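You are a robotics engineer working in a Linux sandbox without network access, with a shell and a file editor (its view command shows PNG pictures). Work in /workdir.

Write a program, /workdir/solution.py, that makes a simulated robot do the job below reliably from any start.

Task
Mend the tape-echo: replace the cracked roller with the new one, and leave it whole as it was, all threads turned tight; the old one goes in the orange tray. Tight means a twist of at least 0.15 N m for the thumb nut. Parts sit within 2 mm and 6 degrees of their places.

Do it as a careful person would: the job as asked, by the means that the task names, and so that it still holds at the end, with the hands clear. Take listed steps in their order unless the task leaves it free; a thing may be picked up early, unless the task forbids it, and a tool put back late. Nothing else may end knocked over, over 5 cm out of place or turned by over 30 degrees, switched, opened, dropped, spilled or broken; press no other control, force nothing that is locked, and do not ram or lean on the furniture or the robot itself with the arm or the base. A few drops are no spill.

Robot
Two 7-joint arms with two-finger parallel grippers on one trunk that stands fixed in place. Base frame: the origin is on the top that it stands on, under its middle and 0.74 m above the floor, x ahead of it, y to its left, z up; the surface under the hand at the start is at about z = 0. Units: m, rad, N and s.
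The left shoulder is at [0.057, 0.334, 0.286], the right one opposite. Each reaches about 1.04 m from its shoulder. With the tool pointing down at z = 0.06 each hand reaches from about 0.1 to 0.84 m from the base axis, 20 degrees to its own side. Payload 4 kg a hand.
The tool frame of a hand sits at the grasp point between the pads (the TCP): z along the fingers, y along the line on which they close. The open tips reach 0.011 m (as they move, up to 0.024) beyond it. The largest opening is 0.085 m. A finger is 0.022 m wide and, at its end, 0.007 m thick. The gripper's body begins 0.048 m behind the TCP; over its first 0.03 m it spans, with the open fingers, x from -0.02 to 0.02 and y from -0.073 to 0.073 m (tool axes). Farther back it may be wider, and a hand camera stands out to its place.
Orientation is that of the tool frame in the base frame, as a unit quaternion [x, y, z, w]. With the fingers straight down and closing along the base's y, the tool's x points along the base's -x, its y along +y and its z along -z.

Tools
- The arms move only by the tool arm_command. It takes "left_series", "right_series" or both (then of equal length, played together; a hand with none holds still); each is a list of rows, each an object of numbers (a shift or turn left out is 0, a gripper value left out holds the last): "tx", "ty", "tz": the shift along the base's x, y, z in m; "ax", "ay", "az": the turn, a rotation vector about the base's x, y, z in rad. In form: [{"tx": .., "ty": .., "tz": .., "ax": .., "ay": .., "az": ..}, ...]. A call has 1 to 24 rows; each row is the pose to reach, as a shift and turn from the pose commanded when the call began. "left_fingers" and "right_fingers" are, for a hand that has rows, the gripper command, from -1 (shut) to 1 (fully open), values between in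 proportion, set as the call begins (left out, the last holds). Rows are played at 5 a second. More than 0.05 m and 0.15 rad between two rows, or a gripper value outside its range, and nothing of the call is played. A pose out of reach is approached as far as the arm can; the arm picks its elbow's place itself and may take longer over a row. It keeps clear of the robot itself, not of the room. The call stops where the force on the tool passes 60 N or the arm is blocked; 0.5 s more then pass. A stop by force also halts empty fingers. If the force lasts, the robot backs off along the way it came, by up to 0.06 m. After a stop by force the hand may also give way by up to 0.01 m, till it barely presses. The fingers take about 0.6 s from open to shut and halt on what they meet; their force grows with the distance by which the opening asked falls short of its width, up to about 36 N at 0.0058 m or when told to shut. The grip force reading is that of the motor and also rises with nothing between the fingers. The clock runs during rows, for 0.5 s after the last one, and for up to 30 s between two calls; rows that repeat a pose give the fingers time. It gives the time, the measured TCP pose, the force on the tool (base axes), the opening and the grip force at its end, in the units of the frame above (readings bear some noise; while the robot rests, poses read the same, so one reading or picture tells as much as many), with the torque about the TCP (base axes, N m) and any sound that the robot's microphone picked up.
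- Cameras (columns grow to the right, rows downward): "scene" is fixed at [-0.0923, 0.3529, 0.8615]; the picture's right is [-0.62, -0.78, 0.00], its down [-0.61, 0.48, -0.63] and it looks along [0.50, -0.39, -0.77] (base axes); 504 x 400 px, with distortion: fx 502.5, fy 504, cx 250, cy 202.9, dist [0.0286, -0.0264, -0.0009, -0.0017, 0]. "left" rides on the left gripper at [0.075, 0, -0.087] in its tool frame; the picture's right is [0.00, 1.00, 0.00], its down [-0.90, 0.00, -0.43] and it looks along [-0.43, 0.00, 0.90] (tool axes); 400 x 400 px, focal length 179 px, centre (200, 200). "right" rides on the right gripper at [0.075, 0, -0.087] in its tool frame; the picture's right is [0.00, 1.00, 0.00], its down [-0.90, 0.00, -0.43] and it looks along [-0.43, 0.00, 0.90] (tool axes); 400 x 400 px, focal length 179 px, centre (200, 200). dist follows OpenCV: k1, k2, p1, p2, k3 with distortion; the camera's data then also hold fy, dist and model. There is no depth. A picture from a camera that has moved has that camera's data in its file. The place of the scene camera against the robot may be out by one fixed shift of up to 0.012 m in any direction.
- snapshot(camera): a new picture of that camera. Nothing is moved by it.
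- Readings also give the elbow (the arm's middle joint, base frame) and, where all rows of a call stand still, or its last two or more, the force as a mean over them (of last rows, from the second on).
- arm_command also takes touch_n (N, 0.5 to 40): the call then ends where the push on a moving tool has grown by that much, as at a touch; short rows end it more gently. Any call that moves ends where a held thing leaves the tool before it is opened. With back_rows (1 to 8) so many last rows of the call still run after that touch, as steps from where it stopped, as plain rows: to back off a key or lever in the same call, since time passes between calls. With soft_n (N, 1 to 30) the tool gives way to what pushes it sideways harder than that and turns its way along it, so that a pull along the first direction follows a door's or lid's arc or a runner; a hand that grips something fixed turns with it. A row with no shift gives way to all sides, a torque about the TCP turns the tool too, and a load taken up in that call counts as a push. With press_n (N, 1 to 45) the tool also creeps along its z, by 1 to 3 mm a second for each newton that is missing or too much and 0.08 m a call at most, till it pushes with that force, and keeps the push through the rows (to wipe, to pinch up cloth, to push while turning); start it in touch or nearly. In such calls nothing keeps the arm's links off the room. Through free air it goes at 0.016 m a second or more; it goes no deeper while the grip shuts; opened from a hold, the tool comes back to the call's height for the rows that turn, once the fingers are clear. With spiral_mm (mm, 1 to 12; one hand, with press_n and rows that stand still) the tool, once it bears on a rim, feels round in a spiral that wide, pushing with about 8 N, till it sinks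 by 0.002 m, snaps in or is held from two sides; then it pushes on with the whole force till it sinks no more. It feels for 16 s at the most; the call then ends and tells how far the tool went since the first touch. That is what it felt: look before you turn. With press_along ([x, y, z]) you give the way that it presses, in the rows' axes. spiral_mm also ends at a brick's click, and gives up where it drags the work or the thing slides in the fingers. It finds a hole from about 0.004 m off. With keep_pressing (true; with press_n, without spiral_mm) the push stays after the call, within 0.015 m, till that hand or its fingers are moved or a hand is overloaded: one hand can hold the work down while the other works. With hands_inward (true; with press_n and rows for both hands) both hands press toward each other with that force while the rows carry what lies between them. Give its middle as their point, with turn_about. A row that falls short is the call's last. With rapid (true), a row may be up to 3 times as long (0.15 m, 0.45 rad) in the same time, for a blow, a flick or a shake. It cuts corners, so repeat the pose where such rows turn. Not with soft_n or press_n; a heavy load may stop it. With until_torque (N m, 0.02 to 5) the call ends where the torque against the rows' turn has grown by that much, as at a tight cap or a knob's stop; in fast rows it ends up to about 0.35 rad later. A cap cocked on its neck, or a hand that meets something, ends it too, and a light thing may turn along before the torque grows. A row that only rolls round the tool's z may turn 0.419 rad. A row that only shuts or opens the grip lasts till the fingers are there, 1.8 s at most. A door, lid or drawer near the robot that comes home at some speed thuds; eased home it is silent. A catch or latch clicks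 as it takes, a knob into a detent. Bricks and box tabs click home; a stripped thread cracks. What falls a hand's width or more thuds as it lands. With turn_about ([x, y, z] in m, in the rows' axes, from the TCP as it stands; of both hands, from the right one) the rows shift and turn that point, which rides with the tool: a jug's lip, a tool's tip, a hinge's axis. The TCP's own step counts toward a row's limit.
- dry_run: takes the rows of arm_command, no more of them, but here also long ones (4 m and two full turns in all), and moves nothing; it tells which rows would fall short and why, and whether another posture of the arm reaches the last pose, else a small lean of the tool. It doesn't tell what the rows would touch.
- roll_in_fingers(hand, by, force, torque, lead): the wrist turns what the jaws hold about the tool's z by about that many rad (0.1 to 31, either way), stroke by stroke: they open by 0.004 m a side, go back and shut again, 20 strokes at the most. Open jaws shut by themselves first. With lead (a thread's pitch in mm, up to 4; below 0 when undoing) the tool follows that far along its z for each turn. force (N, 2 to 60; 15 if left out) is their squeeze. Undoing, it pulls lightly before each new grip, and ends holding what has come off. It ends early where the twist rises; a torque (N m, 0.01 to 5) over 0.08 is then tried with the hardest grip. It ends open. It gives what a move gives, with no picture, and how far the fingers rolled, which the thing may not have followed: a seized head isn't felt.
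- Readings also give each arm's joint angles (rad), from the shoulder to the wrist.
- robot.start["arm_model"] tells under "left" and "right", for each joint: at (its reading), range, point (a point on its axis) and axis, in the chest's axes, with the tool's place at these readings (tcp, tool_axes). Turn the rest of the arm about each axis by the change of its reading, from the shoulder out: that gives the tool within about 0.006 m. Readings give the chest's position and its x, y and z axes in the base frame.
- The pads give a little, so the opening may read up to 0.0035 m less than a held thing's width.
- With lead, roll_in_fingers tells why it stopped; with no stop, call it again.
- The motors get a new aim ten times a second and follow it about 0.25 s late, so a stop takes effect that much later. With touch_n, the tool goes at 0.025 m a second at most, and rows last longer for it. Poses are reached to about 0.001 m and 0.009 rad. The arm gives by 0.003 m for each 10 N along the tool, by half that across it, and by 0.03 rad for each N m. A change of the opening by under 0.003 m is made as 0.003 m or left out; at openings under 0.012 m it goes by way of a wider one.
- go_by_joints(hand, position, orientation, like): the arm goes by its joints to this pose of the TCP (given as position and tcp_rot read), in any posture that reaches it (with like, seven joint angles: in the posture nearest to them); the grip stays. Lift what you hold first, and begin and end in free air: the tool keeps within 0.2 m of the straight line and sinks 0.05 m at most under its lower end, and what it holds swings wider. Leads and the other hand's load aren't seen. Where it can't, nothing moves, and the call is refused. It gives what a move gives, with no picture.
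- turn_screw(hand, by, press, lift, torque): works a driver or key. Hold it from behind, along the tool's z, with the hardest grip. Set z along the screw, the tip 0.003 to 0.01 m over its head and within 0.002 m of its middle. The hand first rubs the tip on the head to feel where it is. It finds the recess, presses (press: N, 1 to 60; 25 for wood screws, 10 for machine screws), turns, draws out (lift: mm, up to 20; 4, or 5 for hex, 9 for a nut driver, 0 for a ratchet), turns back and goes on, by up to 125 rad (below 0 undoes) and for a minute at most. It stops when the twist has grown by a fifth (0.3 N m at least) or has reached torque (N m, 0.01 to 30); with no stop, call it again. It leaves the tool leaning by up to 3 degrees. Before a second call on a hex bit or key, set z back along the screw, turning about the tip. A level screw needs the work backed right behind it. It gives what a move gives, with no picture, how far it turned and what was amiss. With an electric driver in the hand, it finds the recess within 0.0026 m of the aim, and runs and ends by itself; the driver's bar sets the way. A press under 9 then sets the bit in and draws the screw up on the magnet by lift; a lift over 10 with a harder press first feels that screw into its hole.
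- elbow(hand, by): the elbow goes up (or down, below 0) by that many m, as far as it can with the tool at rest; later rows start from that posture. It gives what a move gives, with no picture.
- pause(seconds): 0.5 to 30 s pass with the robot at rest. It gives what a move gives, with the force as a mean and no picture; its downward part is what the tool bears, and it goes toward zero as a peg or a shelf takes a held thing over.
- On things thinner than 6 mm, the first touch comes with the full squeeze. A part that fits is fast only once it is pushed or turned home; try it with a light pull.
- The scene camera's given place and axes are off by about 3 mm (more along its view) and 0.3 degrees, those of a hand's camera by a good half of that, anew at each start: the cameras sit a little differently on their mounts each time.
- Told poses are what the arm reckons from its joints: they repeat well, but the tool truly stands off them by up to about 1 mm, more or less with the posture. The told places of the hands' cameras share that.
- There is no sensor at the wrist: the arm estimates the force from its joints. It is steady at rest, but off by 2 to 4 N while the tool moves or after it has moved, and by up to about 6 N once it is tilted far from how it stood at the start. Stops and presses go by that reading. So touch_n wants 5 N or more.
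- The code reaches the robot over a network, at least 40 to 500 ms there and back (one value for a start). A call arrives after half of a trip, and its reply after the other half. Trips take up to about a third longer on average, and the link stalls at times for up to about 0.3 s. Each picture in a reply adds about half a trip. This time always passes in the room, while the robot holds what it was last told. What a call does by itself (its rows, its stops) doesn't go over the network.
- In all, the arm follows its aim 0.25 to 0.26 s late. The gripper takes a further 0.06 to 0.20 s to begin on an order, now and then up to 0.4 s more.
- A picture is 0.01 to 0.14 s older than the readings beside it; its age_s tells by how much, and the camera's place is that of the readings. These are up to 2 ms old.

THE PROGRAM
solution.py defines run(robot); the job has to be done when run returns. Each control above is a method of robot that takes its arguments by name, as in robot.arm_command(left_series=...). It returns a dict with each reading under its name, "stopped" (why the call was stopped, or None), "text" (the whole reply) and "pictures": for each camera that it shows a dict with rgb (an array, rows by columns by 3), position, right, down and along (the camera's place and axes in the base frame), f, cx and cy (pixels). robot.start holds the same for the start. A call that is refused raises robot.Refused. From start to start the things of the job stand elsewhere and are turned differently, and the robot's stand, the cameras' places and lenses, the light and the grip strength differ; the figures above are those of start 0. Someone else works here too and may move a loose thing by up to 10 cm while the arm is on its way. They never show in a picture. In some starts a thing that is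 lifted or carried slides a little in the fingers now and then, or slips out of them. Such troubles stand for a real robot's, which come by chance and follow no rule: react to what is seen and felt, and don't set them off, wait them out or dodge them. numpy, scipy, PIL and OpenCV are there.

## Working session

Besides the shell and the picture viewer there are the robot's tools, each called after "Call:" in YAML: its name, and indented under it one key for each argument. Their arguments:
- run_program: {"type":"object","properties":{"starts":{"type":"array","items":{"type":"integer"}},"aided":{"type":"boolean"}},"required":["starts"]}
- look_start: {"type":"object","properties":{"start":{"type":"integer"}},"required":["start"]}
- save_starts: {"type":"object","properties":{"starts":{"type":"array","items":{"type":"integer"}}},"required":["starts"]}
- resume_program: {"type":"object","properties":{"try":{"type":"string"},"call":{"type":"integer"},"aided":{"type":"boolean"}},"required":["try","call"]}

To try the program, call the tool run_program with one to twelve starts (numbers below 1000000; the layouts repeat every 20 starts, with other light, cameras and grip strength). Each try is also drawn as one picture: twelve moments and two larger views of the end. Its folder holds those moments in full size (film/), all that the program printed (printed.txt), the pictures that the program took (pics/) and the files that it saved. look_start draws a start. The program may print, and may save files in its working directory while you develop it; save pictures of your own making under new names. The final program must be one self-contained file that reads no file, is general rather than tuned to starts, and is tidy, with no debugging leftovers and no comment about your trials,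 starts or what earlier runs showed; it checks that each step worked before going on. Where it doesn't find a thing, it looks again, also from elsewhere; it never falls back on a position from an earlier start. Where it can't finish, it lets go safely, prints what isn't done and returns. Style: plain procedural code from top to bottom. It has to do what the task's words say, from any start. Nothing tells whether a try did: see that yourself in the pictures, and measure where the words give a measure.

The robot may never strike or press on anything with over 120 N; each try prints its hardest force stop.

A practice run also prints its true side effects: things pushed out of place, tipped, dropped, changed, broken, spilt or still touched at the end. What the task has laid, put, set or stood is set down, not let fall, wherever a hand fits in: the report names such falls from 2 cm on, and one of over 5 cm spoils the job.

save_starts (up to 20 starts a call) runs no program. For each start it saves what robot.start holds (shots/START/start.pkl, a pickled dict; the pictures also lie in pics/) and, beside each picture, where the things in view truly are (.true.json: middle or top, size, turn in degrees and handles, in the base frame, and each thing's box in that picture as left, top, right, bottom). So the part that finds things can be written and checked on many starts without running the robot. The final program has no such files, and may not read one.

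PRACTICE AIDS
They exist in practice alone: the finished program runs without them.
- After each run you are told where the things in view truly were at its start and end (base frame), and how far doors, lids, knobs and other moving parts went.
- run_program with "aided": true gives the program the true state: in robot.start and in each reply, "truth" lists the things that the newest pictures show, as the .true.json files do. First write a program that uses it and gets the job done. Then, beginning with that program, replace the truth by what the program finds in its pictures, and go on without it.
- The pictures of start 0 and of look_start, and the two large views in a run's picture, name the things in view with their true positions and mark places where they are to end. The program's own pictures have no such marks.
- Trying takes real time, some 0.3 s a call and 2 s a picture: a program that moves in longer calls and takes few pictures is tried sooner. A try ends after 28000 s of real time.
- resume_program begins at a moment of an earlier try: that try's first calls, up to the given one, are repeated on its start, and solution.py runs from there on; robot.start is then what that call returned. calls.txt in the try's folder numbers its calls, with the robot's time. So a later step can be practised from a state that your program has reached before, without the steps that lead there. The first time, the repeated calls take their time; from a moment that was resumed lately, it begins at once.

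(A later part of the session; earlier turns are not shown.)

View /workdir/v/s0.png

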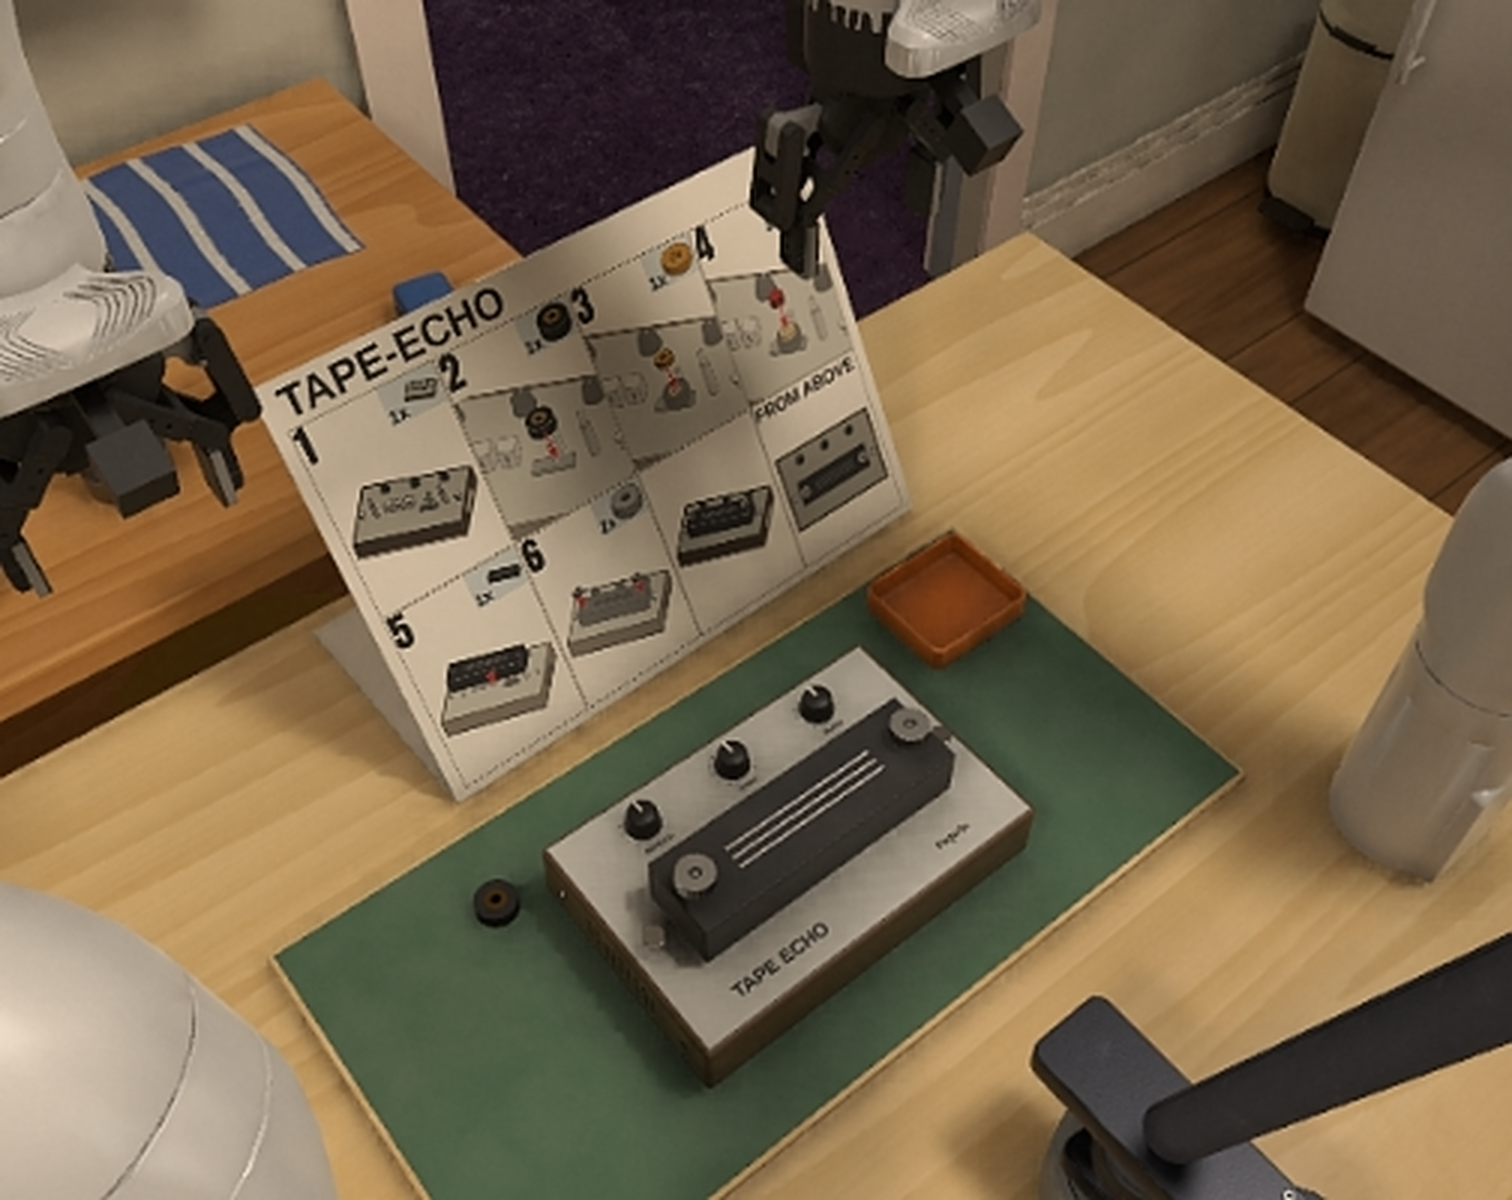

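View /workdir/v/scenes0.png

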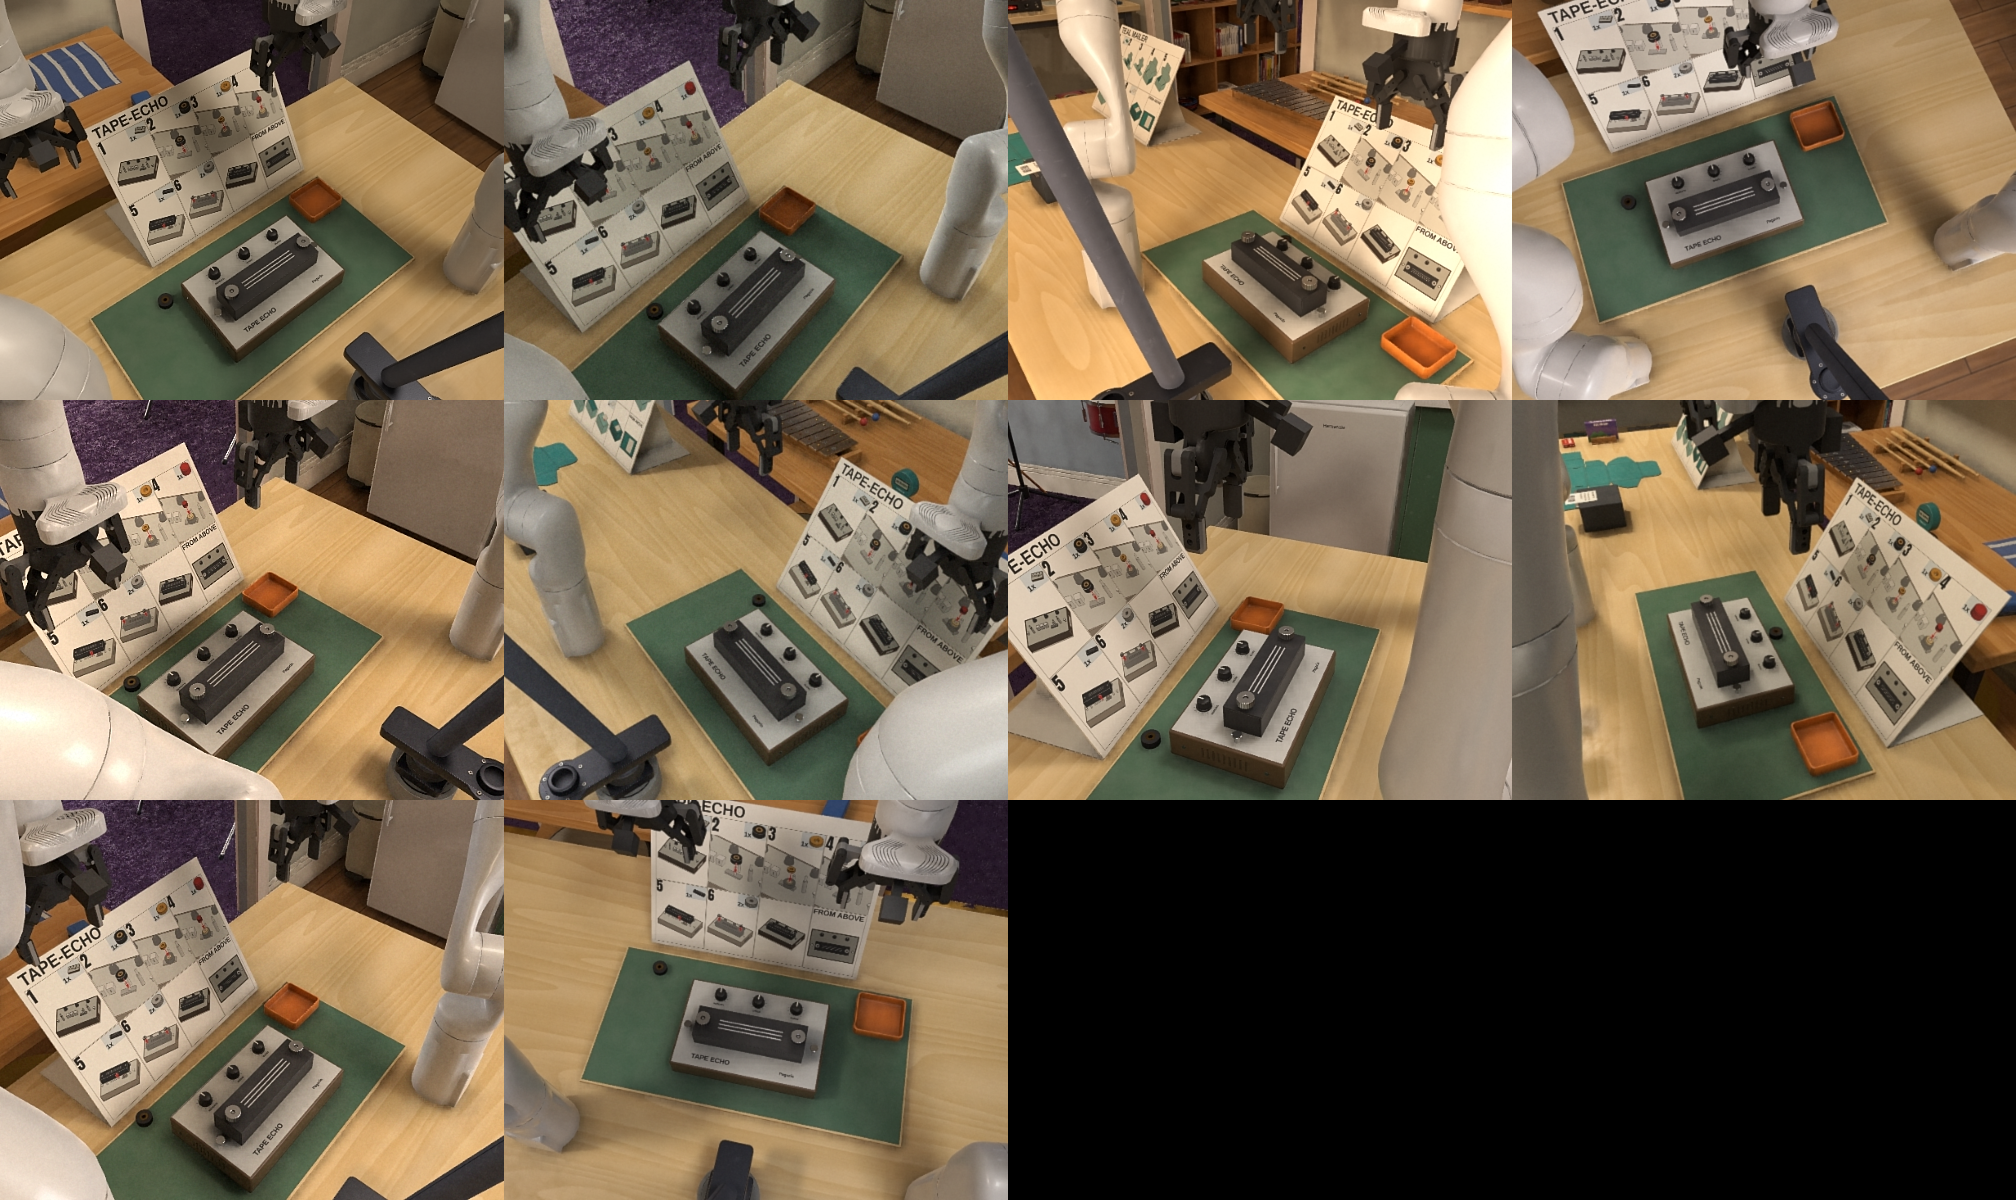

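View /workdir/v/scenes1.png

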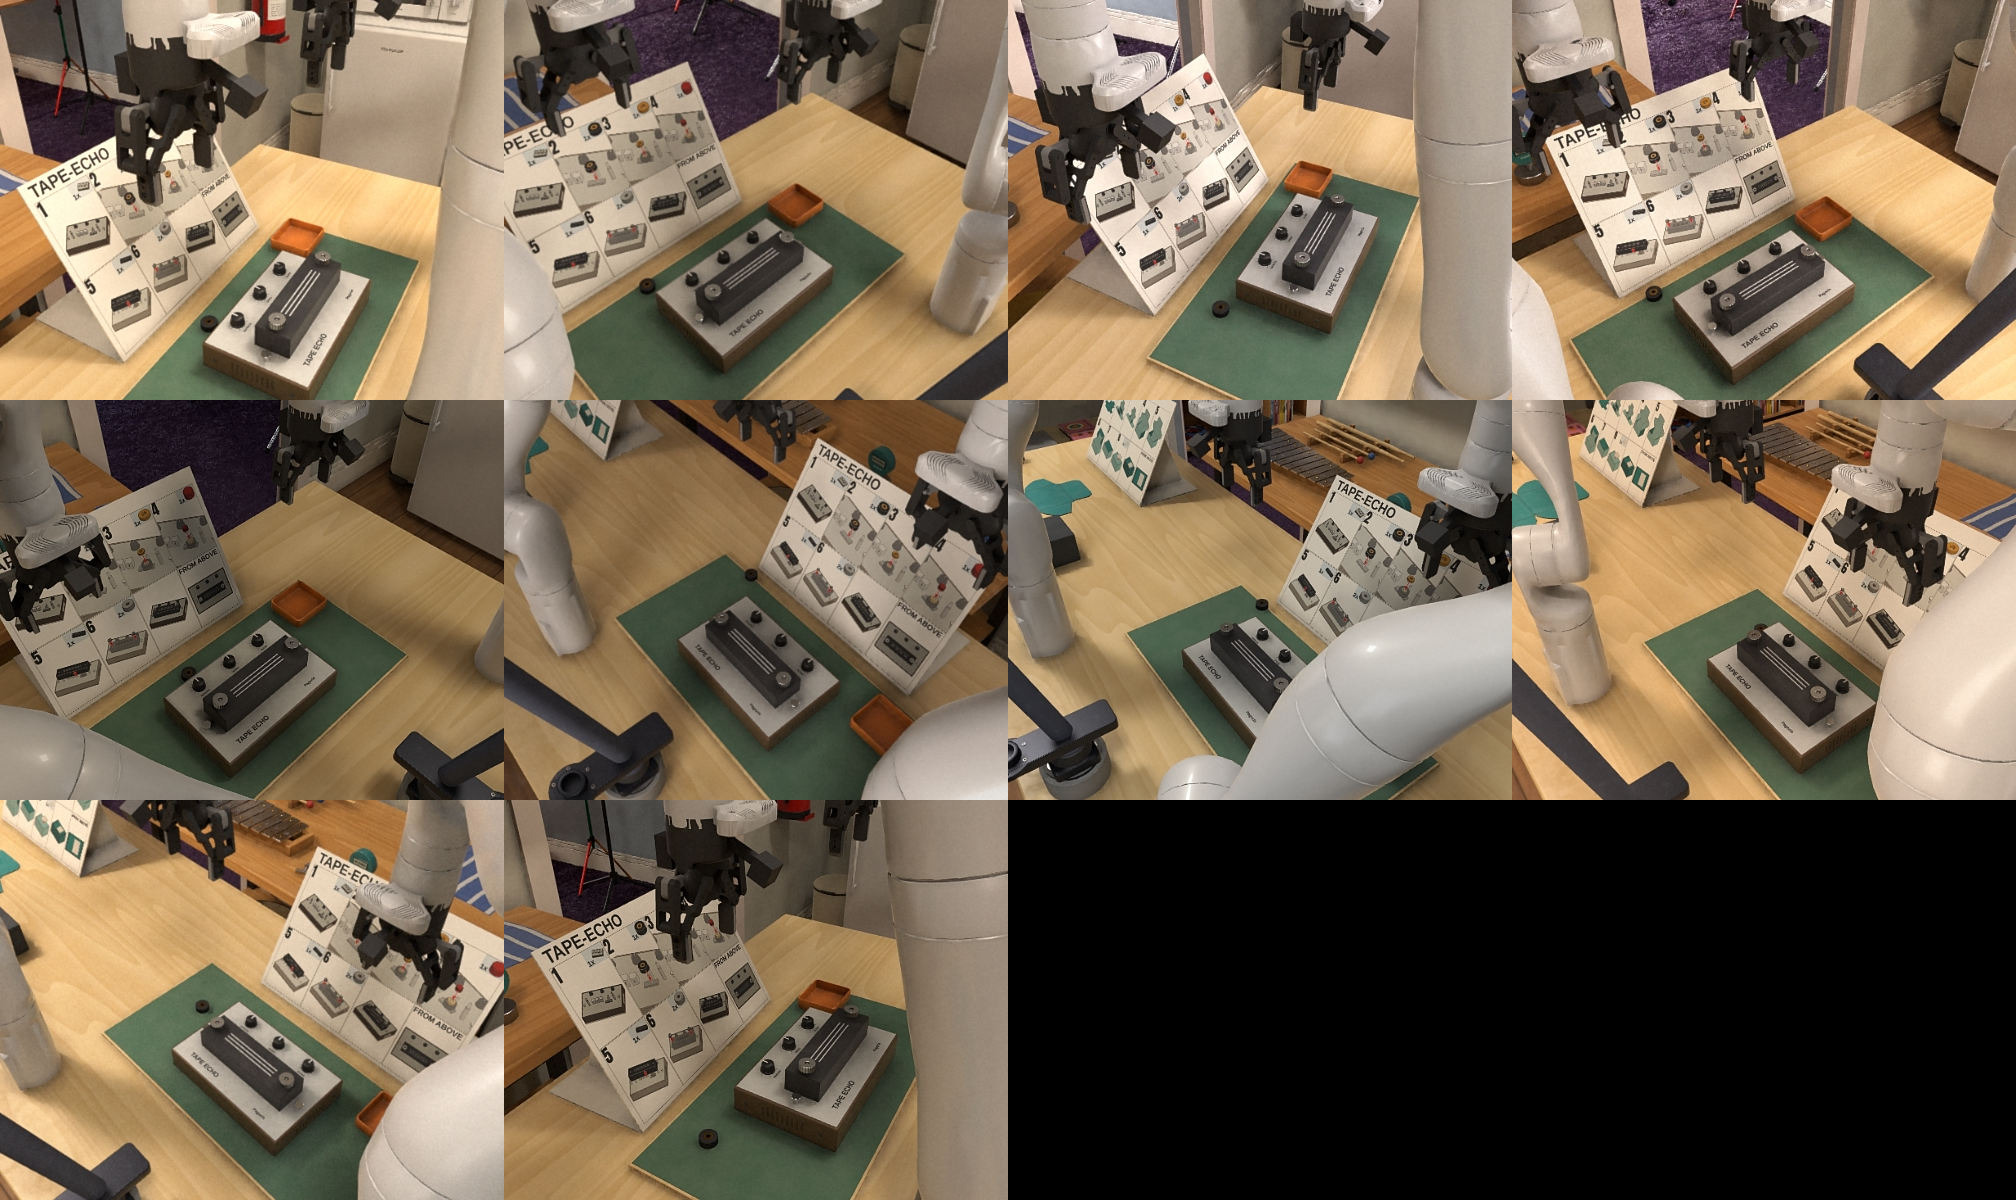

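```bash
cd /workdir; cat > tab.py <<'E'
import json,pickle
for i in range(20):
    T={}
    for c in ['scene','left','right']:
        for t in json.load(open(f'shots/{i}/pics/000_{c}.true.json'))['things']:
            T.setdefault(t['name'],[])
            key=(t.get('centre',t.get('top')),t.get('yaw'),t.get('size'))
            if key not in T[t['name']]: T[t['name']].append(key)
    d=pickle.load(open(f'shots/{i}/start.pkl','rb'))
    print(i,d['left_position'],d['right_position'],d['chest position'],d['chest axes'][0])
    for n in ['tape echo','head cover','thumb nut','new roller','scrap tray','green parts board','leaflet']:
        print('   ',n,T.get(n))
    print('   ',[n for n in T if n not in ['tape echo','head cover','thumb nut','new roller','scrap tray','green parts board','leaflet'] and 'knob' not in n])
E
python3 tab.py
```

```text
0 [0.4708, 0.2721, 0.3375] [0.4331, -0.1541, 0.3342] [-0.0, 0.0002, 0.2859] [1.0, -0.0002, 0.0]
    tape echo [([0.275, 0.02, 0.06], -90.0, [0.26, 0.17, 0.101])]
    head cover [([0.263, 0.02, 0.079], -90.0, [0.192, 0.056, 0.038])]
    thumb nut [([0.263, 0.102, 0.105], -90.0, [0.024, 0.024, 0.014]), ([0.263, -0.062, 0.105], -90.0, [0.024, 0.024, 0.014])]
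    new roller [([0.368, 0.181, 0.015], -14.0, [0.028, 0.028, 0.012])]
    scrap tray [([0.37, -0.205, 0.021], -90.0, [0.09, 0.08, 0.024])]
    green parts board [([0.285, 0.02, 0.005], -90.0, [0.58, 0.29, 0.009])]
    leaflet [([0.554, -0.048, 0.133], -88.0, [0.42, 0.193, 0.265])]
    ['orange tray', 'drum key', 'drum tension gauge']
1 [0.4396, 0.1345, 0.2984] [0.4097, -0.2087, 0.3537] [-0.0002, -0.0002, 0.2857] [1.0, -0.0002, 0.0]
    tape echo [([0.275, -0.03, 0.06], -90.0, [0.26, 0.17, 0.101])]
    head cover [([0.263, -0.03, 0.079], -90.0, [0.192, 0.056, 0.038])]
    thumb nut [([0.263, 0.052, 0.105], -90.0, [0.024, 0.024, 0.014]), ([0.263, -0.112, 0.105], -90.0, [0.024, 0.024, 0.014])]
    new roller [([0.404, 0.07, 0.015], -63.0, [0.028, 0.028, 0.012])]
    scrap tray [([0.37, -0.255, 0.021], -90.0, [0.09, 0.08, 0.024])]
    green parts board [([0.285, -0.03, 0.005], -90.0, [0.58, 0.29, 0.009])]
    leaflet [([0.562, -0.04, 0.133], -92.0, [0.42, 0.193, 0.265])]
    ['orange tray', 'drum key']
2 [0.4145, 0.3531, 0.4003] [0.3755, -0.022, 0.3547] [-0.0, -0.0, 0.2859] [1.0, -0.0002, 0.0]
    tape echo [([0.275, 0.12, 0.06], -90.0, [0.26, 0.17, 0.101])]
    head cover [([0.263, 0.12, 0.079], -90.0, [0.192, 0.056, 0.038])]
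    thumb nut [([0.263, 0.202, 0.105], -90.0, [0.024, 0.024, 0.014]), ([0.263, 0.038, 0.105], -90.0, [0.024, 0.024, 0.014])]
    new roller [([0.397, 0.255, 0.015], 176.0, [0.028, 0.028, 0.012])]
    scrap tray [([0.37, -0.105, 0.021], -90.0, [0.09, 0.08, 0.024])]
    green parts board [([0.285, 0.12, 0.005], -90.0, [0.58, 0.29, 0.009])]
    leaflet [([0.547, 0.132, 0.133], -90.0, [0.42, 0.193, 0.265])]
    ['orange tray']
3 [0.4884, 0.3618, 0.3393] [0.371, -0.0612, 0.3298] [0.0, 0.0001, 0.2858] [1.0, 0.0, 0.0]
    tape echo [([0.275, 0.07, 0.06], -90.0, [0.26, 0.17, 0.101])]
    head cover [([0.263, 0.07, 0.079], -90.0, [0.192, 0.056, 0.038])]
    thumb nut [([0.263, 0.152, 0.105], -90.0, [0.024, 0.024, 0.014]), ([0.263, -0.012, 0.105], -90.0, [0.024, 0.024, 0.014])]
    new roller [([0.344, 0.244, 0.015], -5.0, [0.028, 0.028, 0.012])]
    scrap tray [([0.37, -0.155, 0.021], -90.0, [0.09, 0.08, 0.024])]
    green parts board [([0.285, 0.07, 0.005], -90.0, [0.58, 0.29, 0.009])]
    leaflet [([0.56, 0.044, 0.133], -88.0, [0.42, 0.193, 0.265])]
    ['orange tray', 'drum key', 'drum tension gauge']
4 [0.3836, 0.2553, 0.329] [0.3666, -0.082, 0.3268] [-0.0001, 0.0001, 0.2856] [1.0, 0.0, 0.0]
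    tape echo [([0.325, 0.07, 0.06], -90.0, [0.26, 0.17, 0.101])]
    head cover [([0.313, 0.07, 0.079], -90.0, [0.192, 0.056, 0.038])]
    thumb nut [([0.313, 0.152, 0.105], -90.0, [0.024, 0.024, 0.014]), ([0.313, -0.012, 0.105], -90.0, [0.024, 0.024, 0.014])]
    new roller [([0.462, 0.171, 0.015], 36.0, [0.028, 0.028, 0.012])]
    scrap tray [([0.42, -0.155, 0.021], -90.0, [0.09, 0.08, 0.024])]
    green parts board [([0.335, 0.07, 0.005], -90.0, [0.58, 0.29, 0.009])]
    leaflet [([0.597, 0.04, 0.133], -89.0, [0.42, 0.193, 0.265])]
    ['orange tray']
5 [0.397, 0.2321, 0.3339] [0.4238, -0.1778, 0.3067] [-0.0002, -0.0001, 0.2857] [1.0, 0.0, 0.0]
    tape echo [([0.275, 0.02, 0.06], -90.0, [0.26, 0.17, 0.101])]
    head cover [([0.263, 0.02, 0.079], -90.0, [0.192, 0.056, 0.038])]
    thumb nut [([0.263, 0.102, 0.105], -90.0, [0.024, 0.024, 0.014]), ([0.263, -0.062, 0.105], -90.0, [0.024, 0.024, 0.014])]
    new roller [([0.396, 0.198, 0.015], 121.0, [0.028, 0.028, 0.012])]
    scrap tray [([0.37, -0.205, 0.021], -90.0, [0.09, 0.08, 0.024])]
    green parts board [([0.285, 0.02, 0.005], -90.0, [0.58, 0.29, 0.009])]
    leaflet [([0.554, 0.01, 0.133], -89.0, [0.42, 0.193, 0.265])]
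    ['orange tray']
6 [0.3313, 0.1776, 0.3706] [0.4473, -0.1076, 0.3226] [0.0001, -0.0, 0.2858] [1.0, -0.0002, 0.0]
    tape echo [([0.325, 0.07, 0.06], -90.0, [0.26, 0.17, 0.101])]
    head cover [([0.313, 0.07, 0.079], -90.0, [0.192, 0.056, 0.038])]
    thumb nut [([0.313, 0.152, 0.105], -90.0, [0.024, 0.024, 0.014]), ([0.313, -0.012, 0.105], -90.0, [0.024, 0.024, 0.014])]
    new roller [([0.449, 0.188, 0.015], 109.0, [0.028, 0.028, 0.012])]
    scrap tray [([0.42, -0.155, 0.021], -90.0, [0.09, 0.08, 0.024])]
    green parts board [([0.335, 0.07, 0.005], -90.0, [0.58, 0.29, 0.009])]
    leaflet [([0.603, 0.031, 0.133], -87.0, [0.42, 0.193, 0.265])]
    ['orange tray']
7 [0.3293, 0.1811, 0.3931] [0.3582, -0.1145, 0.3986] [0.0001, 0.0002, 0.2858] [1.0, 0.0, 0.0]
    tape echo [([0.325, 0.07, 0.06], -90.0, [0.26, 0.17, 0.101])]
    head cover [([0.313, 0.07, 0.079], -90.0, [0.192, 0.056, 0.038])]
    thumb nut [([0.313, 0.152, 0.105], -90.0, [0.024, 0.024, 0.014]), ([0.313, -0.012, 0.105], -90.0, [0.024, 0.024, 0.014])]
    new roller [([0.442, 0.121, 0.015], -23.0, [0.028, 0.028, 0.012])]
    scrap tray [([0.42, -0.155, 0.021], -90.0, [0.09, 0.08, 0.024])]
    green parts board [([0.335, 0.07, 0.005], -90.0, [0.58, 0.29, 0.009])]
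    leaflet [([0.606, 0.029, 0.133], -88.0, [0.42, 0.193, 0.265])]
    ['orange tray']
8 [0.4532, 0.0776, 0.3999] [0.4103, -0.3573, 0.3072] [0.0001, -0.0001, 0.2859] [1.0, -0.0002, 0.0]
    tape echo [([0.275, -0.08, 0.06], -90.0, [0.26, 0.17, 0.101])]
    head cover [([0.263, -0.08, 0.079], -90.0, [0.192, 0.056, 0.038])]
    thumb nut [([0.263, 0.002, 0.105], -90.0, [0.024, 0.024, 0.014]), ([0.263, -0.162, 0.105], -90.0, [0.024, 0.024, 0.014])]
    new roller [([0.414, 0.06, 0.015], -91.0, [0.028, 0.028, 0.012])]
    scrap tray [([0.37, -0.305, 0.021], -90.0, [0.09, 0.08, 0.024])]
    green parts board [([0.285, -0.08, 0.005], -90.0, [0.58, 0.29, 0.009])]
    leaflet [([0.553, -0.104, 0.133], -88.0, [0.42, 0.193, 0.265])]
    ['orange tray']
9 [0.4186, 0.1897, 0.3318] [0.3531, -0.1311, 0.3803] [0.0, -0.0001, 0.2858] [1.0, 0.0, 0.0]
    tape echo [([0.275, 0.02, 0.06], -90.0, [0.26, 0.17, 0.101])]
    head cover [([0.263, 0.02, 0.079], -90.0, [0.192, 0.056, 0.038])]
    thumb nut [([0.263, 0.102, 0.105], -90.0, [0.024, 0.024, 0.014]), ([0.263, -0.062, 0.105], -90.0, [0.024, 0.024, 0.014])]
    new roller [([0.389, 0.229, 0.015], 12.0, [0.028, 0.028, 0.012])]
    scrap tray [([0.37, -0.205, 0.021], -90.0, [0.09, 0.08, 0.024])]
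    green parts board [([0.285, 0.02, 0.005], -90.0, [0.58, 0.29, 0.009])]
    leaflet [([0.545, 0.055, 0.133], -90.0, [0.42, 0.193, 0.265])]
    ['orange tray']
10 [0.3811, 0.2564, 0.3687] [0.3635, -0.0963, 0.3835] [-0.0, 0.0001, 0.2857] [1.0, 0.0, 0.0]
    tape echo [([0.325, 0.07, 0.06], -90.0, [0.26, 0.17, 0.101])]
    head cover [([0.313, 0.07, 0.079], -90.0, [0.192, 0.056, 0.038])]
    thumb nut [([0.313, 0.152, 0.105], -90.0, [0.024, 0.024, 0.014]), ([0.313, -0.012, 0.105], -90.0, [0.024, 0.024, 0.014])]
    new roller [([0.447, 0.125, 0.015], 146.0, [0.028, 0.028, 0.012])]
    scrap tray [([0.42, -0.155, 0.021], -90.0, [0.09, 0.08, 0.024])]
    green parts board [([0.335, 0.07, 0.005], -90.0, [0.58, 0.29, 0.009])]
    leaflet [([0.615, 0.036, 0.133], -91.0, [0.42, 0.193, 0.265])]
    ['orange tray']
11 [0.4556, 0.0624, 0.3886] [0.3716, -0.2715, 0.3299] [-0.0002, 0.0002, 0.2859] [1.0, -0.0002, 0.0]
    tape echo [([0.325, -0.08, 0.06], -90.0, [0.26, 0.17, 0.101])]
    head cover [([0.313, -0.08, 0.079], -90.0, [0.192, 0.056, 0.038])]
    thumb nut [([0.313, 0.002, 0.105], -90.0, [0.024, 0.024, 0.014]), ([0.313, -0.162, 0.105], -90.0, [0.024, 0.024, 0.014])]
    new roller [([0.461, 0.033, 0.015], -145.0, [0.028, 0.028, 0.012])]
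    scrap tray [([0.42, -0.305, 0.021], -90.0, [0.09, 0.08, 0.024])]
    green parts board [([0.335, -0.08, 0.005], -90.0, [0.58, 0.29, 0.009])]
    leaflet [([0.615, -0.038, 0.133], -90.0, [0.42, 0.193, 0.265])]
    ['orange tray']
12 [0.4791, 0.3627, 0.335] [0.3733, -0.047, 0.2914] [-0.0001, -0.0001, 0.2858] [1.0, 0.0, 0.0]
    tape echo [([0.325, 0.07, 0.06], -90.0, [0.26, 0.17, 0.101])]
    head cover [([0.313, 0.07, 0.079], -90.0, [0.192, 0.056, 0.038])]
    thumb nut [([0.313, 0.152, 0.105], -90.0, [0.024, 0.024, 0.014]), ([0.313, -0.012, 0.105], -90.0, [0.024, 0.024, 0.014])]
    new roller [([0.42, 0.232, 0.015], -36.0, [0.028, 0.028, 0.012])]
    scrap tray [([0.42, -0.155, 0.021], -90.0, [0.09, 0.08, 0.024])]
    green parts board [([0.335, 0.07, 0.005], -90.0, [0.58, 0.29, 0.009])]
    leaflet [([0.607, 0.072, 0.133], -92.0, [0.42, 0.193, 0.265])]
    ['orange tray', 'drum key']
13 [0.4073, 0.2133, 0.3561] [0.4423, -0.1263, 0.3161] [0.0001, 0.0, 0.2858] [1.0, 0.0, 0.0]
    tape echo [([0.275, 0.02, 0.06], -90.0, [0.26, 0.17, 0.101])]
    head cover [([0.263, 0.02, 0.079], -90.0, [0.192, 0.056, 0.038])]
    thumb nut [([0.263, 0.102, 0.105], -90.0, [0.024, 0.024, 0.014]), ([0.263, -0.062, 0.105], -90.0, [0.024, 0.024, 0.014])]
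    new roller [([0.419, 0.155, 0.015], -47.0, [0.028, 0.028, 0.012])]
    scrap tray [([0.37, -0.205, 0.021], -90.0, [0.09, 0.08, 0.024])]
    green parts board [([0.285, 0.02, 0.005], -90.0, [0.58, 0.29, 0.009])]
    leaflet [([0.557, -0.003, 0.133], -89.0, [0.42, 0.193, 0.265])]
    ['orange tray']
14 [0.4642, 0.283, 0.3053] [0.4316, -0.1579, 0.3012] [-0.0002, -0.0002, 0.2858] [1.0, -0.0002, 0.0]
    tape echo [([0.325, 0.07, 0.06], -90.0, [0.26, 0.17, 0.101])]
    head cover [([0.313, 0.07, 0.079], -90.0, [0.192, 0.056, 0.038])]
    thumb nut [([0.313, 0.152, 0.105], -90.0, [0.024, 0.024, 0.014]), ([0.313, -0.012, 0.105], -90.0, [0.024, 0.024, 0.014])]
    new roller [([0.443, 0.119, 0.015], 93.0, [0.028, 0.028, 0.012])]
    scrap tray [([0.42, -0.155, 0.021], -90.0, [0.09, 0.08, 0.024])]
    green parts board [([0.335, 0.07, 0.005], -90.0, [0.58, 0.29, 0.009])]
    leaflet [([0.611, 0.124, 0.133], -91.0, [0.42, 0.193, 0.265])]
    ['orange tray', 'drum key', 'drum tension gauge']
15 [0.4825, 0.2496, 0.2928] [0.423, -0.1813, 0.372] [-0.0, 0.0001, 0.286] [1.0, -0.0002, 0.0]
    tape echo [([0.275, 0.02, 0.06], -90.0, [0.26, 0.17, 0.101])]
    head cover [([0.263, 0.02, 0.079], -90.0, [0.192, 0.056, 0.038])]
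    thumb nut [([0.263, 0.102, 0.105], -90.0, [0.024, 0.024, 0.014]), ([0.263, -0.062, 0.105], -90.0, [0.024, 0.024, 0.014])]
    new roller [([0.426, 0.215, 0.015], -46.0, [0.028, 0.028, 0.012])]
    scrap tray [([0.37, -0.205, 0.021], -90.0, [0.09, 0.08, 0.024])]
    green parts board [([0.285, 0.02, 0.005], -90.0, [0.58, 0.29, 0.009])]
    leaflet [([0.555, 0.02, 0.133], -90.0, [0.42, 0.193, 0.265])]
    ['orange tray', 'drum key', 'drum tension gauge']
16 [0.4276, 0.168, 0.2985] [0.4741, -0.266, 0.329] [-0.0001, -0.0, 0.286] [1.0, -0.0002, 0.0]
    tape echo [([0.325, -0.03, 0.06], -90.0, [0.26, 0.17, 0.101])]
    head cover [([0.313, -0.03, 0.079], -90.0, [0.192, 0.056, 0.038])]
    thumb nut [([0.313, 0.052, 0.105], -90.0, [0.024, 0.024, 0.014]), ([0.313, -0.112, 0.105], -90.0, [0.024, 0.024, 0.014])]
    new roller [([0.47, 0.164, 0.015], 60.0, [0.028, 0.028, 0.012])]
    scrap tray [([0.42, -0.255, 0.021], -90.0, [0.09, 0.08, 0.024])]
    green parts board [([0.335, -0.03, 0.005], -90.0, [0.58, 0.29, 0.009])]
    leaflet [([0.609, -0.044, 0.133], -89.0, [0.42, 0.193, 0.265])]
    ['orange tray']
17 [0.365, 0.2794, 0.3265] [0.373, -0.0501, 0.3249] [-0.0002, -0.0001, 0.2858] [1.0, 0.0, 0.0]
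    tape echo [([0.325, 0.07, 0.06], -90.0, [0.26, 0.17, 0.101])]
    head cover [([0.313, 0.07, 0.079], -90.0, [0.192, 0.056, 0.038])]
    thumb nut [([0.313, 0.152, 0.105], -90.0, [0.024, 0.024, 0.014]), ([0.313, -0.012, 0.105], -90.0, [0.024, 0.024, 0.014])]
    new roller [([0.394, 0.237, 0.015], 108.0, [0.028, 0.028, 0.012])]
    scrap tray [([0.42, -0.155, 0.021], -90.0, [0.09, 0.08, 0.024])]
    green parts board [([0.335, 0.07, 0.005], -90.0, [0.58, 0.29, 0.009])]
    leaflet [([0.609, 0.103, 0.133], -90.0, [0.42, 0.193, 0.265])]
    ['orange tray']
18 [0.3395, 0.1619, 0.3952] [0.4397, -0.135, 0.3007] [0.0, -0.0001, 0.2857] [1.0, -0.0002, 0.0]
    tape echo [([0.325, 0.02, 0.06], -90.0, [0.26, 0.17, 0.101])]
    head cover [([0.313, 0.02, 0.079], -90.0, [0.192, 0.056, 0.038])]
    thumb nut [([0.313, 0.102, 0.105], -90.0, [0.024, 0.024, 0.014]), ([0.313, -0.062, 0.105], -90.0, [0.024, 0.024, 0.014])]
    new roller [([0.372, 0.218, 0.015], -13.0, [0.028, 0.028, 0.012])]
    scrap tray [([0.42, -0.205, 0.021], -90.0, [0.09, 0.08, 0.024])]
    green parts board [([0.335, 0.02, 0.005], -90.0, [0.58, 0.29, 0.009])]
    leaflet [([0.61, -0.017, 0.133], -90.0, [0.42, 0.193, 0.265])]
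    ['orange tray']
19 [0.4244, 0.1771, 0.3095] [0.3614, -0.105, 0.3697] [-0.0001, 0.0, 0.2858] [1.0, 0.0, 0.0]
    tape echo [([0.325, 0.02, 0.06], -90.0, [0.26, 0.17, 0.101])]
    head cover [([0.313, 0.02, 0.079], -90.0, [0.192, 0.056, 0.038])]
    thumb nut [([0.313, 0.102, 0.105], -90.0, [0.024, 0.024, 0.014]), ([0.313, -0.062, 0.105], -90.0, [0.024, 0.024, 0.014])]
    new roller [([0.407, 0.22, 0.015], -170.0, [0.028, 0.028, 0.012])]
    scrap tray [([0.42, -0.205, 0.021], -90.0, [0.09, 0.08, 0.024])]
    green parts board [([0.335, 0.02, 0.005], -90.0, [0.58, 0.29, 0.009])]
    leaflet [([0.609, 0.046, 0.133], -87.0, [0.42, 0.193, 0.265])]
    ['orange tray']
```

```bash
cd /workdir; cat > lib.py <<'E'
import numpy as np, cv2, pickle, json
from scipy.spatial.transform import Rotation as Rot

DOWN = Rot.from_quat([0, 1, 0, 0])
S = {}

def keep(r):
    S['last'] = r
    if 'truth' in r: S['truth'] = r['truth']
    return r

def pos(h): return np.array(S['last'][h + '_position'], float)
def rot(h): return Rot.from_quat(S['last'][h + '_tcp_rot'])
def yawed(deg): return Rot.from_euler('z', deg, degrees=True) * DOWN

def brief(h, tag=''):
    r = S['last']
    e = (rot(h) * DOWN.inv()).as_rotvec(degrees=True)
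    print(f"[{r['clock']:.1f}] {tag} {h} p={np.round(pos(h),4).tolist()} r={np.round(e,1).tolist()} F={r[h+'_force']} M={r[h+'_moment']} gap={r[h+'_finger_gap']} ff={r[h+'_finger_force']} stop={r['stopped']} pics={list(r.get('pictures',{}))}")

def rows_to(dp, dr, step=0.04, turn=0.14):
    n = max(1, int(np.ceil(max(np.linalg.norm(dp) / step, np.linalg.norm(dr) / turn))))
    return [dict(zip(('tx','ty','tz','ax','ay','az'), map(float, np.r_[dp, dr] * (i + 1) / n))) for i in range(n)]

def move(robot, h, p, R=None, fingers=None, step=0.04, hold=0, **kw):
    R = rot(h) if R is None else R
    while True:
        rows = rows_to(np.array(p) - pos(h), (R * rot(h).inv()).as_rotvec(), step)
        rows += [rows[-1]] * hold
        a = {h + '_series': rows[:24]}
        if fingers is not None: a[h + '_fingers'] = fingers
        r = keep(robot.arm_command(**a, **kw))
        if len(rows) <= 24 or r['stopped']: return r

def snap(robot, cam, name=None):
    r = robot.snapshot(camera=cam)
    if 'truth' in r: S['truth'] = r['truth']
    p = r['pictures'][cam]
    if name:
        pickle.dump((p, r.get('truth'), {k: v for k, v in S['last'].items() if k not in ('pictures',)}), open(name + '.pkl', 'wb'))
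    return p

def things(name): return [t for t in S['truth'] if t['name'] == name]
E
cat > e1.py <<'E'
def run(robot):
    keep(robot.start)
    print(type(robot.start['truth']), robot.start['truth'])
    T = robot.start['truth']
    R = Rot.from_euler('y', -45, degrees=True) * DOWN
    r = move(robot, 'left', [0.43, 0.08, 0.30], R); print(r['text']); print(r.keys())
    for y, z in [(0.08, 0.24), (0.0, 0.24), (0.06, 0.19)]:
        move(robot, 'left', [0.46, y, z], R); brief('left')
        snap(robot, 'left')
    move(robot, 'left', [0.40, 0.2, 0.3], DOWN); brief('left')
    for y, z in [(-0.1, 0.28), (-0.1, 0.24), (-0.19, 0.24), (-0.15, 0.19)]:
        move(robot, 'right', [0.46, y, z], R); brief('right')
        snap(robot, 'right')
    move(robot, 'right', [0.40, -0.2, 0.3], DOWN); brief('right')
    for p in [(0.30, 0.02, 0.25), (0.28, 0.102, 0.15), (0.263, 0.102, 0.135), (0.263, -0.062, 0.135)]:
        move(robot, 'left', p, DOWN); brief('left')
        snap(robot, 'left')
    r = robot.snapshot(camera='scene'); print(r.keys(), r['text'])
E
cat lib.py e1.py > solution.py
```

```text
(no output)
```

Call:
run_program:
  starts: [0]
  aided: true

```text
start 0: the program ran to its end; ended at 25 s after 26 calls; force stops 0; side effects: none; picture: runs/002_start0/film.png
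truly, at the start (base frame, m): new roller middle [0.368, 0.181, 0.015], turned -14.0 degrees; head cover middle [0.263, 0.02, 0.079], turned -90.0 degrees; thumb nut middle [0.263, 0.102, 0.105], turned -90.0 degrees; thumb nut middle [0.263, -0.062, 0.105], turned -90.0 degrees; orange tray top [0.37, -0.205, 0.013], turned -90.0 degrees; leaflet middle [0.554, -0.048, 0.133], turned -88.0 degrees; echo blend knob middle [0.334, -0.05, 0.067], turned to 0.0 degrees (shut -135.0, open 135.0); scrap tray middle [0.37, -0.205, 0.021], turned -90.0 degrees; echo speed knob middle [0.334, 0.02, 0.067], turned to 0.0 degrees (shut -135.0, open 135.0); echo repeats knob middle [0.334, 0.09, 0.067], turned to 0.0 degrees (shut -135.0, open 135.0); tape echo middle [0.275, 0.02, 0.06], turned -90.0 degrees; green parts board middle [0.285, 0.02, 0.005], turned -90.0 degrees; drum key middle [0.779, 0.349, 0.066], turned -70.0 degrees; drum tension gauge middle [0.81, 0.21, 0.112], turned -90.0 degrees
truly, at the end (base frame, m): new roller middle [0.368, 0.181, 0.015], turned -14.0 degrees; head cover middle [0.263, 0.02, 0.079], turned -90.0 degrees; thumb nut middle [0.263, 0.102, 0.105], turned -90.0 degrees; thumb nut middle [0.263, -0.062, 0.105], turned -90.0 degrees; orange tray top [0.37, -0.205, 0.013], turned -90.0 degrees; echo blend knob middle [0.334, -0.05, 0.067], turned to 0.0 degrees (shut -135.0, open 135.0); echo speed knob middle [0.334, 0.02, 0.067], turned to 0.0 degrees (shut -135.0, open 135.0); tape echo middle [0.275, 0.02, 0.06], turned -90.0 degrees; green parts board middle [0.285, 0.02, 0.005], turned -90.0 degrees; echo repeats knob middle [0.334, 0.09, 0.067], turned to 0.0 degrees (shut -135.0, open 135.0); scrap tray middle [0.37, -0.205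, 0.021], turned -90.0 degrees; leaflet middle [0.554, -0.048, 0.133], turned -88.0 degrees
truly, parts that move: echo blend knob turns from -135 (shut) to 135 (open) degrees: 0 at the start, 0 to 0 on the way, 0 at the end; echo speed knob turns from -135 (shut) to 135 (open) degrees: 0 at the start, 0 to 0 on the way, 0 at the end; echo repeats knob turns from -135 (shut) to 135 (open) degrees: 0 at the start, 0 to 0 on the way, 0 at the end
, 1.433, 2.489]
right_elbow: [0.19, -0.349, 0.6861]
left joints allow a turn about the tool's z of: [1.745, -4.363]
chest position: [-0.0, 0.0002, 0.2859]
chest axes: [[1.0, 0.0, 0.0], [0.0, 1.0, 0.0], [0.0, 0.0, 1.0]]
dict_keys(['stopped', 'text', 'clock', 'left_position', 'left_tcp_rot', 'left_force', 'left_moment', 'left_finger_gap', 'left_finger_force', 'left_joint angles', 'left_elbow', 'right_position', 'right_tcp_rot', 'right_force', 'right_moment', 'right_finger_gap', 'right_finger_force', 'right_joint angles', 'right_elbow', "left joints allow a turn about the tool's z of", 'chest position', 'chest axes', 'truth', 'pictures'])
[3.3]  left p=[0.4597, 0.0801, 0.2401] r=[0.2, -45.0, -0.1] F=[0.3, 2.2, 2.7] M=[-0.25, 0.21, -0.28] gap=0.0851 ff=0.1 stop=None pics=[]
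[4.8]  left p=[0.4593, 0.0003, 0.2401] r=[0.2, -45.1, -0.1] F=[0.9, 3.4, 0.9] M=[-0.36, 0.19, -0.28] gap=0.0851 ff=0.0 stop=None pics=[]
[5.8]  left p=[0.4607, 0.0601, 0.1898] r=[-0.1, -44.9, 0.1] F=[3.4, 0.2, 0.7] M=[-0.11, 0.24, -0.02] gap=0.0851 ff=0.1 stop=None pics=[]
[8.1]  left p=[0.3997, 0.1999, 0.3005] r=[-0.3, -0.1, -0.1] F=[0.5, 0.0, -1.3] M=[-0.03, -0.2, 0.12] gap=0.0851 ff=0.1 stop=None pics=[]
[10.3]  right p=[0.4603, -0.1003, 0.2795] r=[-0.1, -44.9, -0.2] F=[2.5, 0.3, -2.4] M=[0.0, 0.12, 0.22] gap=0.0851 ff=0.1 stop=None pics=[]
[11.2]  right p=[0.4597, -0.0996, 0.2408] r=[-0.1, -44.9, 0.2] F=[3.5, 0.3, -2.5] M=[0.0, 0.19, 0.16] gap=0.0851 ff=0.1 stop=None pics=[]
[12.6]  right p=[0.4593, -0.1898, 0.2394] r=[0.4, -45.2, 0.1] F=[2.5, 1.3, -2.1] M=[-0.3, 0.16, 0.0] gap=0.0851 ff=0.0 stop=None pics=[]
[13.7]  right p=[0.461, -0.1493, 0.1902] r=[0.1, -45.0, 0.0] F=[2.3, 0.6, -2.4] M=[-0.13, 0.04, 0.22] gap=0.0851 ff=0.0 stop=None pics=[]
[16.8]  right p=[0.3996, -0.2004, 0.3004] r=[-0.1, -0.3, -0.1] F=[-0.9, 1.1, -0.3] M=[-0.32, -0.25, 0.08] gap=0.0851 ff=0.1 stop=None pics=[]
[18.6]  left p=[0.2997, 0.0199, 0.2495] r=[0.1, 0.0, 0.0] F=[-1.2, 0.0, 0.8] M=[-0.03, -0.34, -0.03] gap=0.0851 ff=0.0 stop=None pics=[]
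[20.9]  left p=[0.2813, 0.1021, 0.1504] r=[-0.1, 0.0, -0.1] F=[-0.9, 1.8, -0.9] M=[-0.21, -0.29, 0.05] gap=0.0851 ff=0.0 stop=None pics=[]
[22.7]  left p=[0.2619, 0.1021, 0.1343] r=[0.0, 0.0, 0.5] F=[0.7, 2.3, 0.0] M=[-0.26, -0.02, 0.02] gap=0.0851 ff=0.0 stop=None pics=[]
[24.4]  left p=[0.2626, -0.062, 0.1349] r=[0.3, 0.2, -0.1] F=[1.8, 2.7, -0.4] M=[-0.4, 0.25, -0.06] gap=0.0851 ff=0.1 stop=None pics=[]
dict_keys(['stopped', 'text', 'taken', 'truth', 'pictures']) taken
```

```bash
cd /workdir; ls runs/002_start0 runs/002_start0/pics; cat runs/002_start0/calls.txt | cut -c1-200; head -c 1500 runs/002_start0/printed.txt
cat > mont.py <<'E'
import sys,glob
from PIL import Image, ImageDraw
out=sys.argv[1]; sc=float(sys.argv[2]); cols=int(sys.argv[3]); fs=sys.argv[4:]
ims=[]
for f in fs:
    im=Image.open(f).convert('RGB')
    if 'scene' not in f and 'film' not in f: im=im.rotate(180)
    im=im.resize((int(im.width*sc),int(im.height*sc)),Image.BICUBIC)
    ImageDraw.Draw(im).text((3,3),'/'.join(f.split('/')[-3::2]),fill=(255,255,0))
    ims.append(im)
w=max(i.width for i in ims); h=max(i.height for i in ims)
W=Image.new('RGB',(w*cols,h*((len(ims)+cols-1)//cols)))
for k,i in enumerate(ims): W.paste(i,((k%cols)*w,(k//cols)*h))
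W.save(out)
E
```

```text
runs/002_start0:
calls.txt
film
film.png
pics
printed.txt
solution.py

runs/002_start0/pics:
000_left.json
000_left.png
000_right.json
000_right.png
000_scene.json
000_scene.png
003_left.json
003_left.png
005_left.json
005_left.png
008_left.json
008_left.png
011_right.json
011_right.png
014_right.json
014_right.png
016_right.json
016_right.png
018_right.json
018_right.png
022_left.json
022_left.png
024_left.json
024_left.png
027_left.json
027_left.png
029_left.json
029_left.png
030_scene.json
030_scene.png
1 2.3 s arm_command
2 3.3 s arm_command
3 3.4 s snapshot
4 4.8 s arm_command
5 4.8 s snapshot
6 5.8 s arm_command
7 5.9 s snapshot
8 8.1 s arm_command
9 10.3 s arm_command
10 10.3 s snapshot
11 11.2 s arm_command
12 11.2 s snapshot
13 12.6 s arm_command
14 12.7 s snapshot
15 13.7 s arm_command
16 13.8 s snapshot
17 16.8 s arm_command
18 18.6 s arm_command
19 18.7 s snapshot
20 20.9 s arm_command
21 20.9 s snapshot
22 22.7 s arm_command
23 22.8 s snapshot
24 24.4 s arm_command
25 24.4 s snapshot
26 24.6 s snapshot
<class 'list'> [{'name': 'new roller', 'centre': [0.368, 0.181, 0.015], 'size': [0.028, 0.028, 0.012], 'yaw': -14.0, 'tilt': 0, 'foot_top_z': [0.009, 0.021]}, {'name': 'head cover', 'centre': [0.263, 0.02, 0.079], 'size': [0.192, 0.056, 0.038], 'yaw': -90.0, 'tilt': 0, 'foot_top_z': [0.06, 0.098]}, {'name': 'thumb nut', 'centre': [0.263, 0.102, 0.105], 'size': [0.024, 0.024, 0.014], 'yaw': -90.0, 'tilt': 0, 'foot_top_z': [0.098, 0.112]}, {'name': 'thumb nut', 'centre': [0.263, -0.062, 0.105], 'size': [0.024, 0.024, 0.014], 'yaw': -90.0, 'tilt': 0, 'foot_top_z': [0.098, 0.112]}, {'name': 'orange tray', 'top': [0.37, -0.205, 0.013], 'size': [0.08, 0.07], 'yaw': -90.0}, {'name': 'leaflet', 'centre': [0.554, -0.048, 0.133], 'size': [0.42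, 0.193, 0.265], 'yaw': -88.0, 'tilt': 0, 'foot_top_z': [0.0, 0.265]}, {'name': 'echo blend knob', 'centre': [0.334, -0.05, 0.067], 'handles': [[0.334, -0.05, 0.068]], 'moves': 'turns', 'axis': [0.0, 0.0, -1.0], 'pivot': [0.334, -0.05, 0.059], 'now': 0.0, 'shut_open': [-135.0, 135.0]}, {'name': 'scrap tray', 'centre': [0.37, -0.205, 0.021], 'size': [0.09, 0.08, 0.024], 'yaw': -90.0, 'tilt': 0, 'foot_top_z': [0.009, 0.033]}, {'name': 'echo speed knob', 'centre': [0.334, 0.02, 0.067], 'handles': [[0.334, 0.02, 0.068]], 'moves': 'turns', 'axis': [0.0, 0.0, -1.0], 'pivot': [0.334, 0.02, 0.059], 'now': 0.0, 'shut_open': [-135.0, 135.0]}, {'name': 'echo repeats knob', 'centre': [0.334, 0.09, 0.067], 'handles': [[0.334, 0.09, 0.068]], 'moves': 'turns', '
```

```bash
cd /workdir; P=runs/002_start0/pics; python3 mont.py v/a.png 2.2 2 $P/005_left.png $P/008_left.png $P/014_right.png $P/018_right.png;  python3 mont.py v/b.png 2 2 $P/022_left.png $P/024_left.png $P/027_left.png $P/029_left.png
```

```text
(no output)
```

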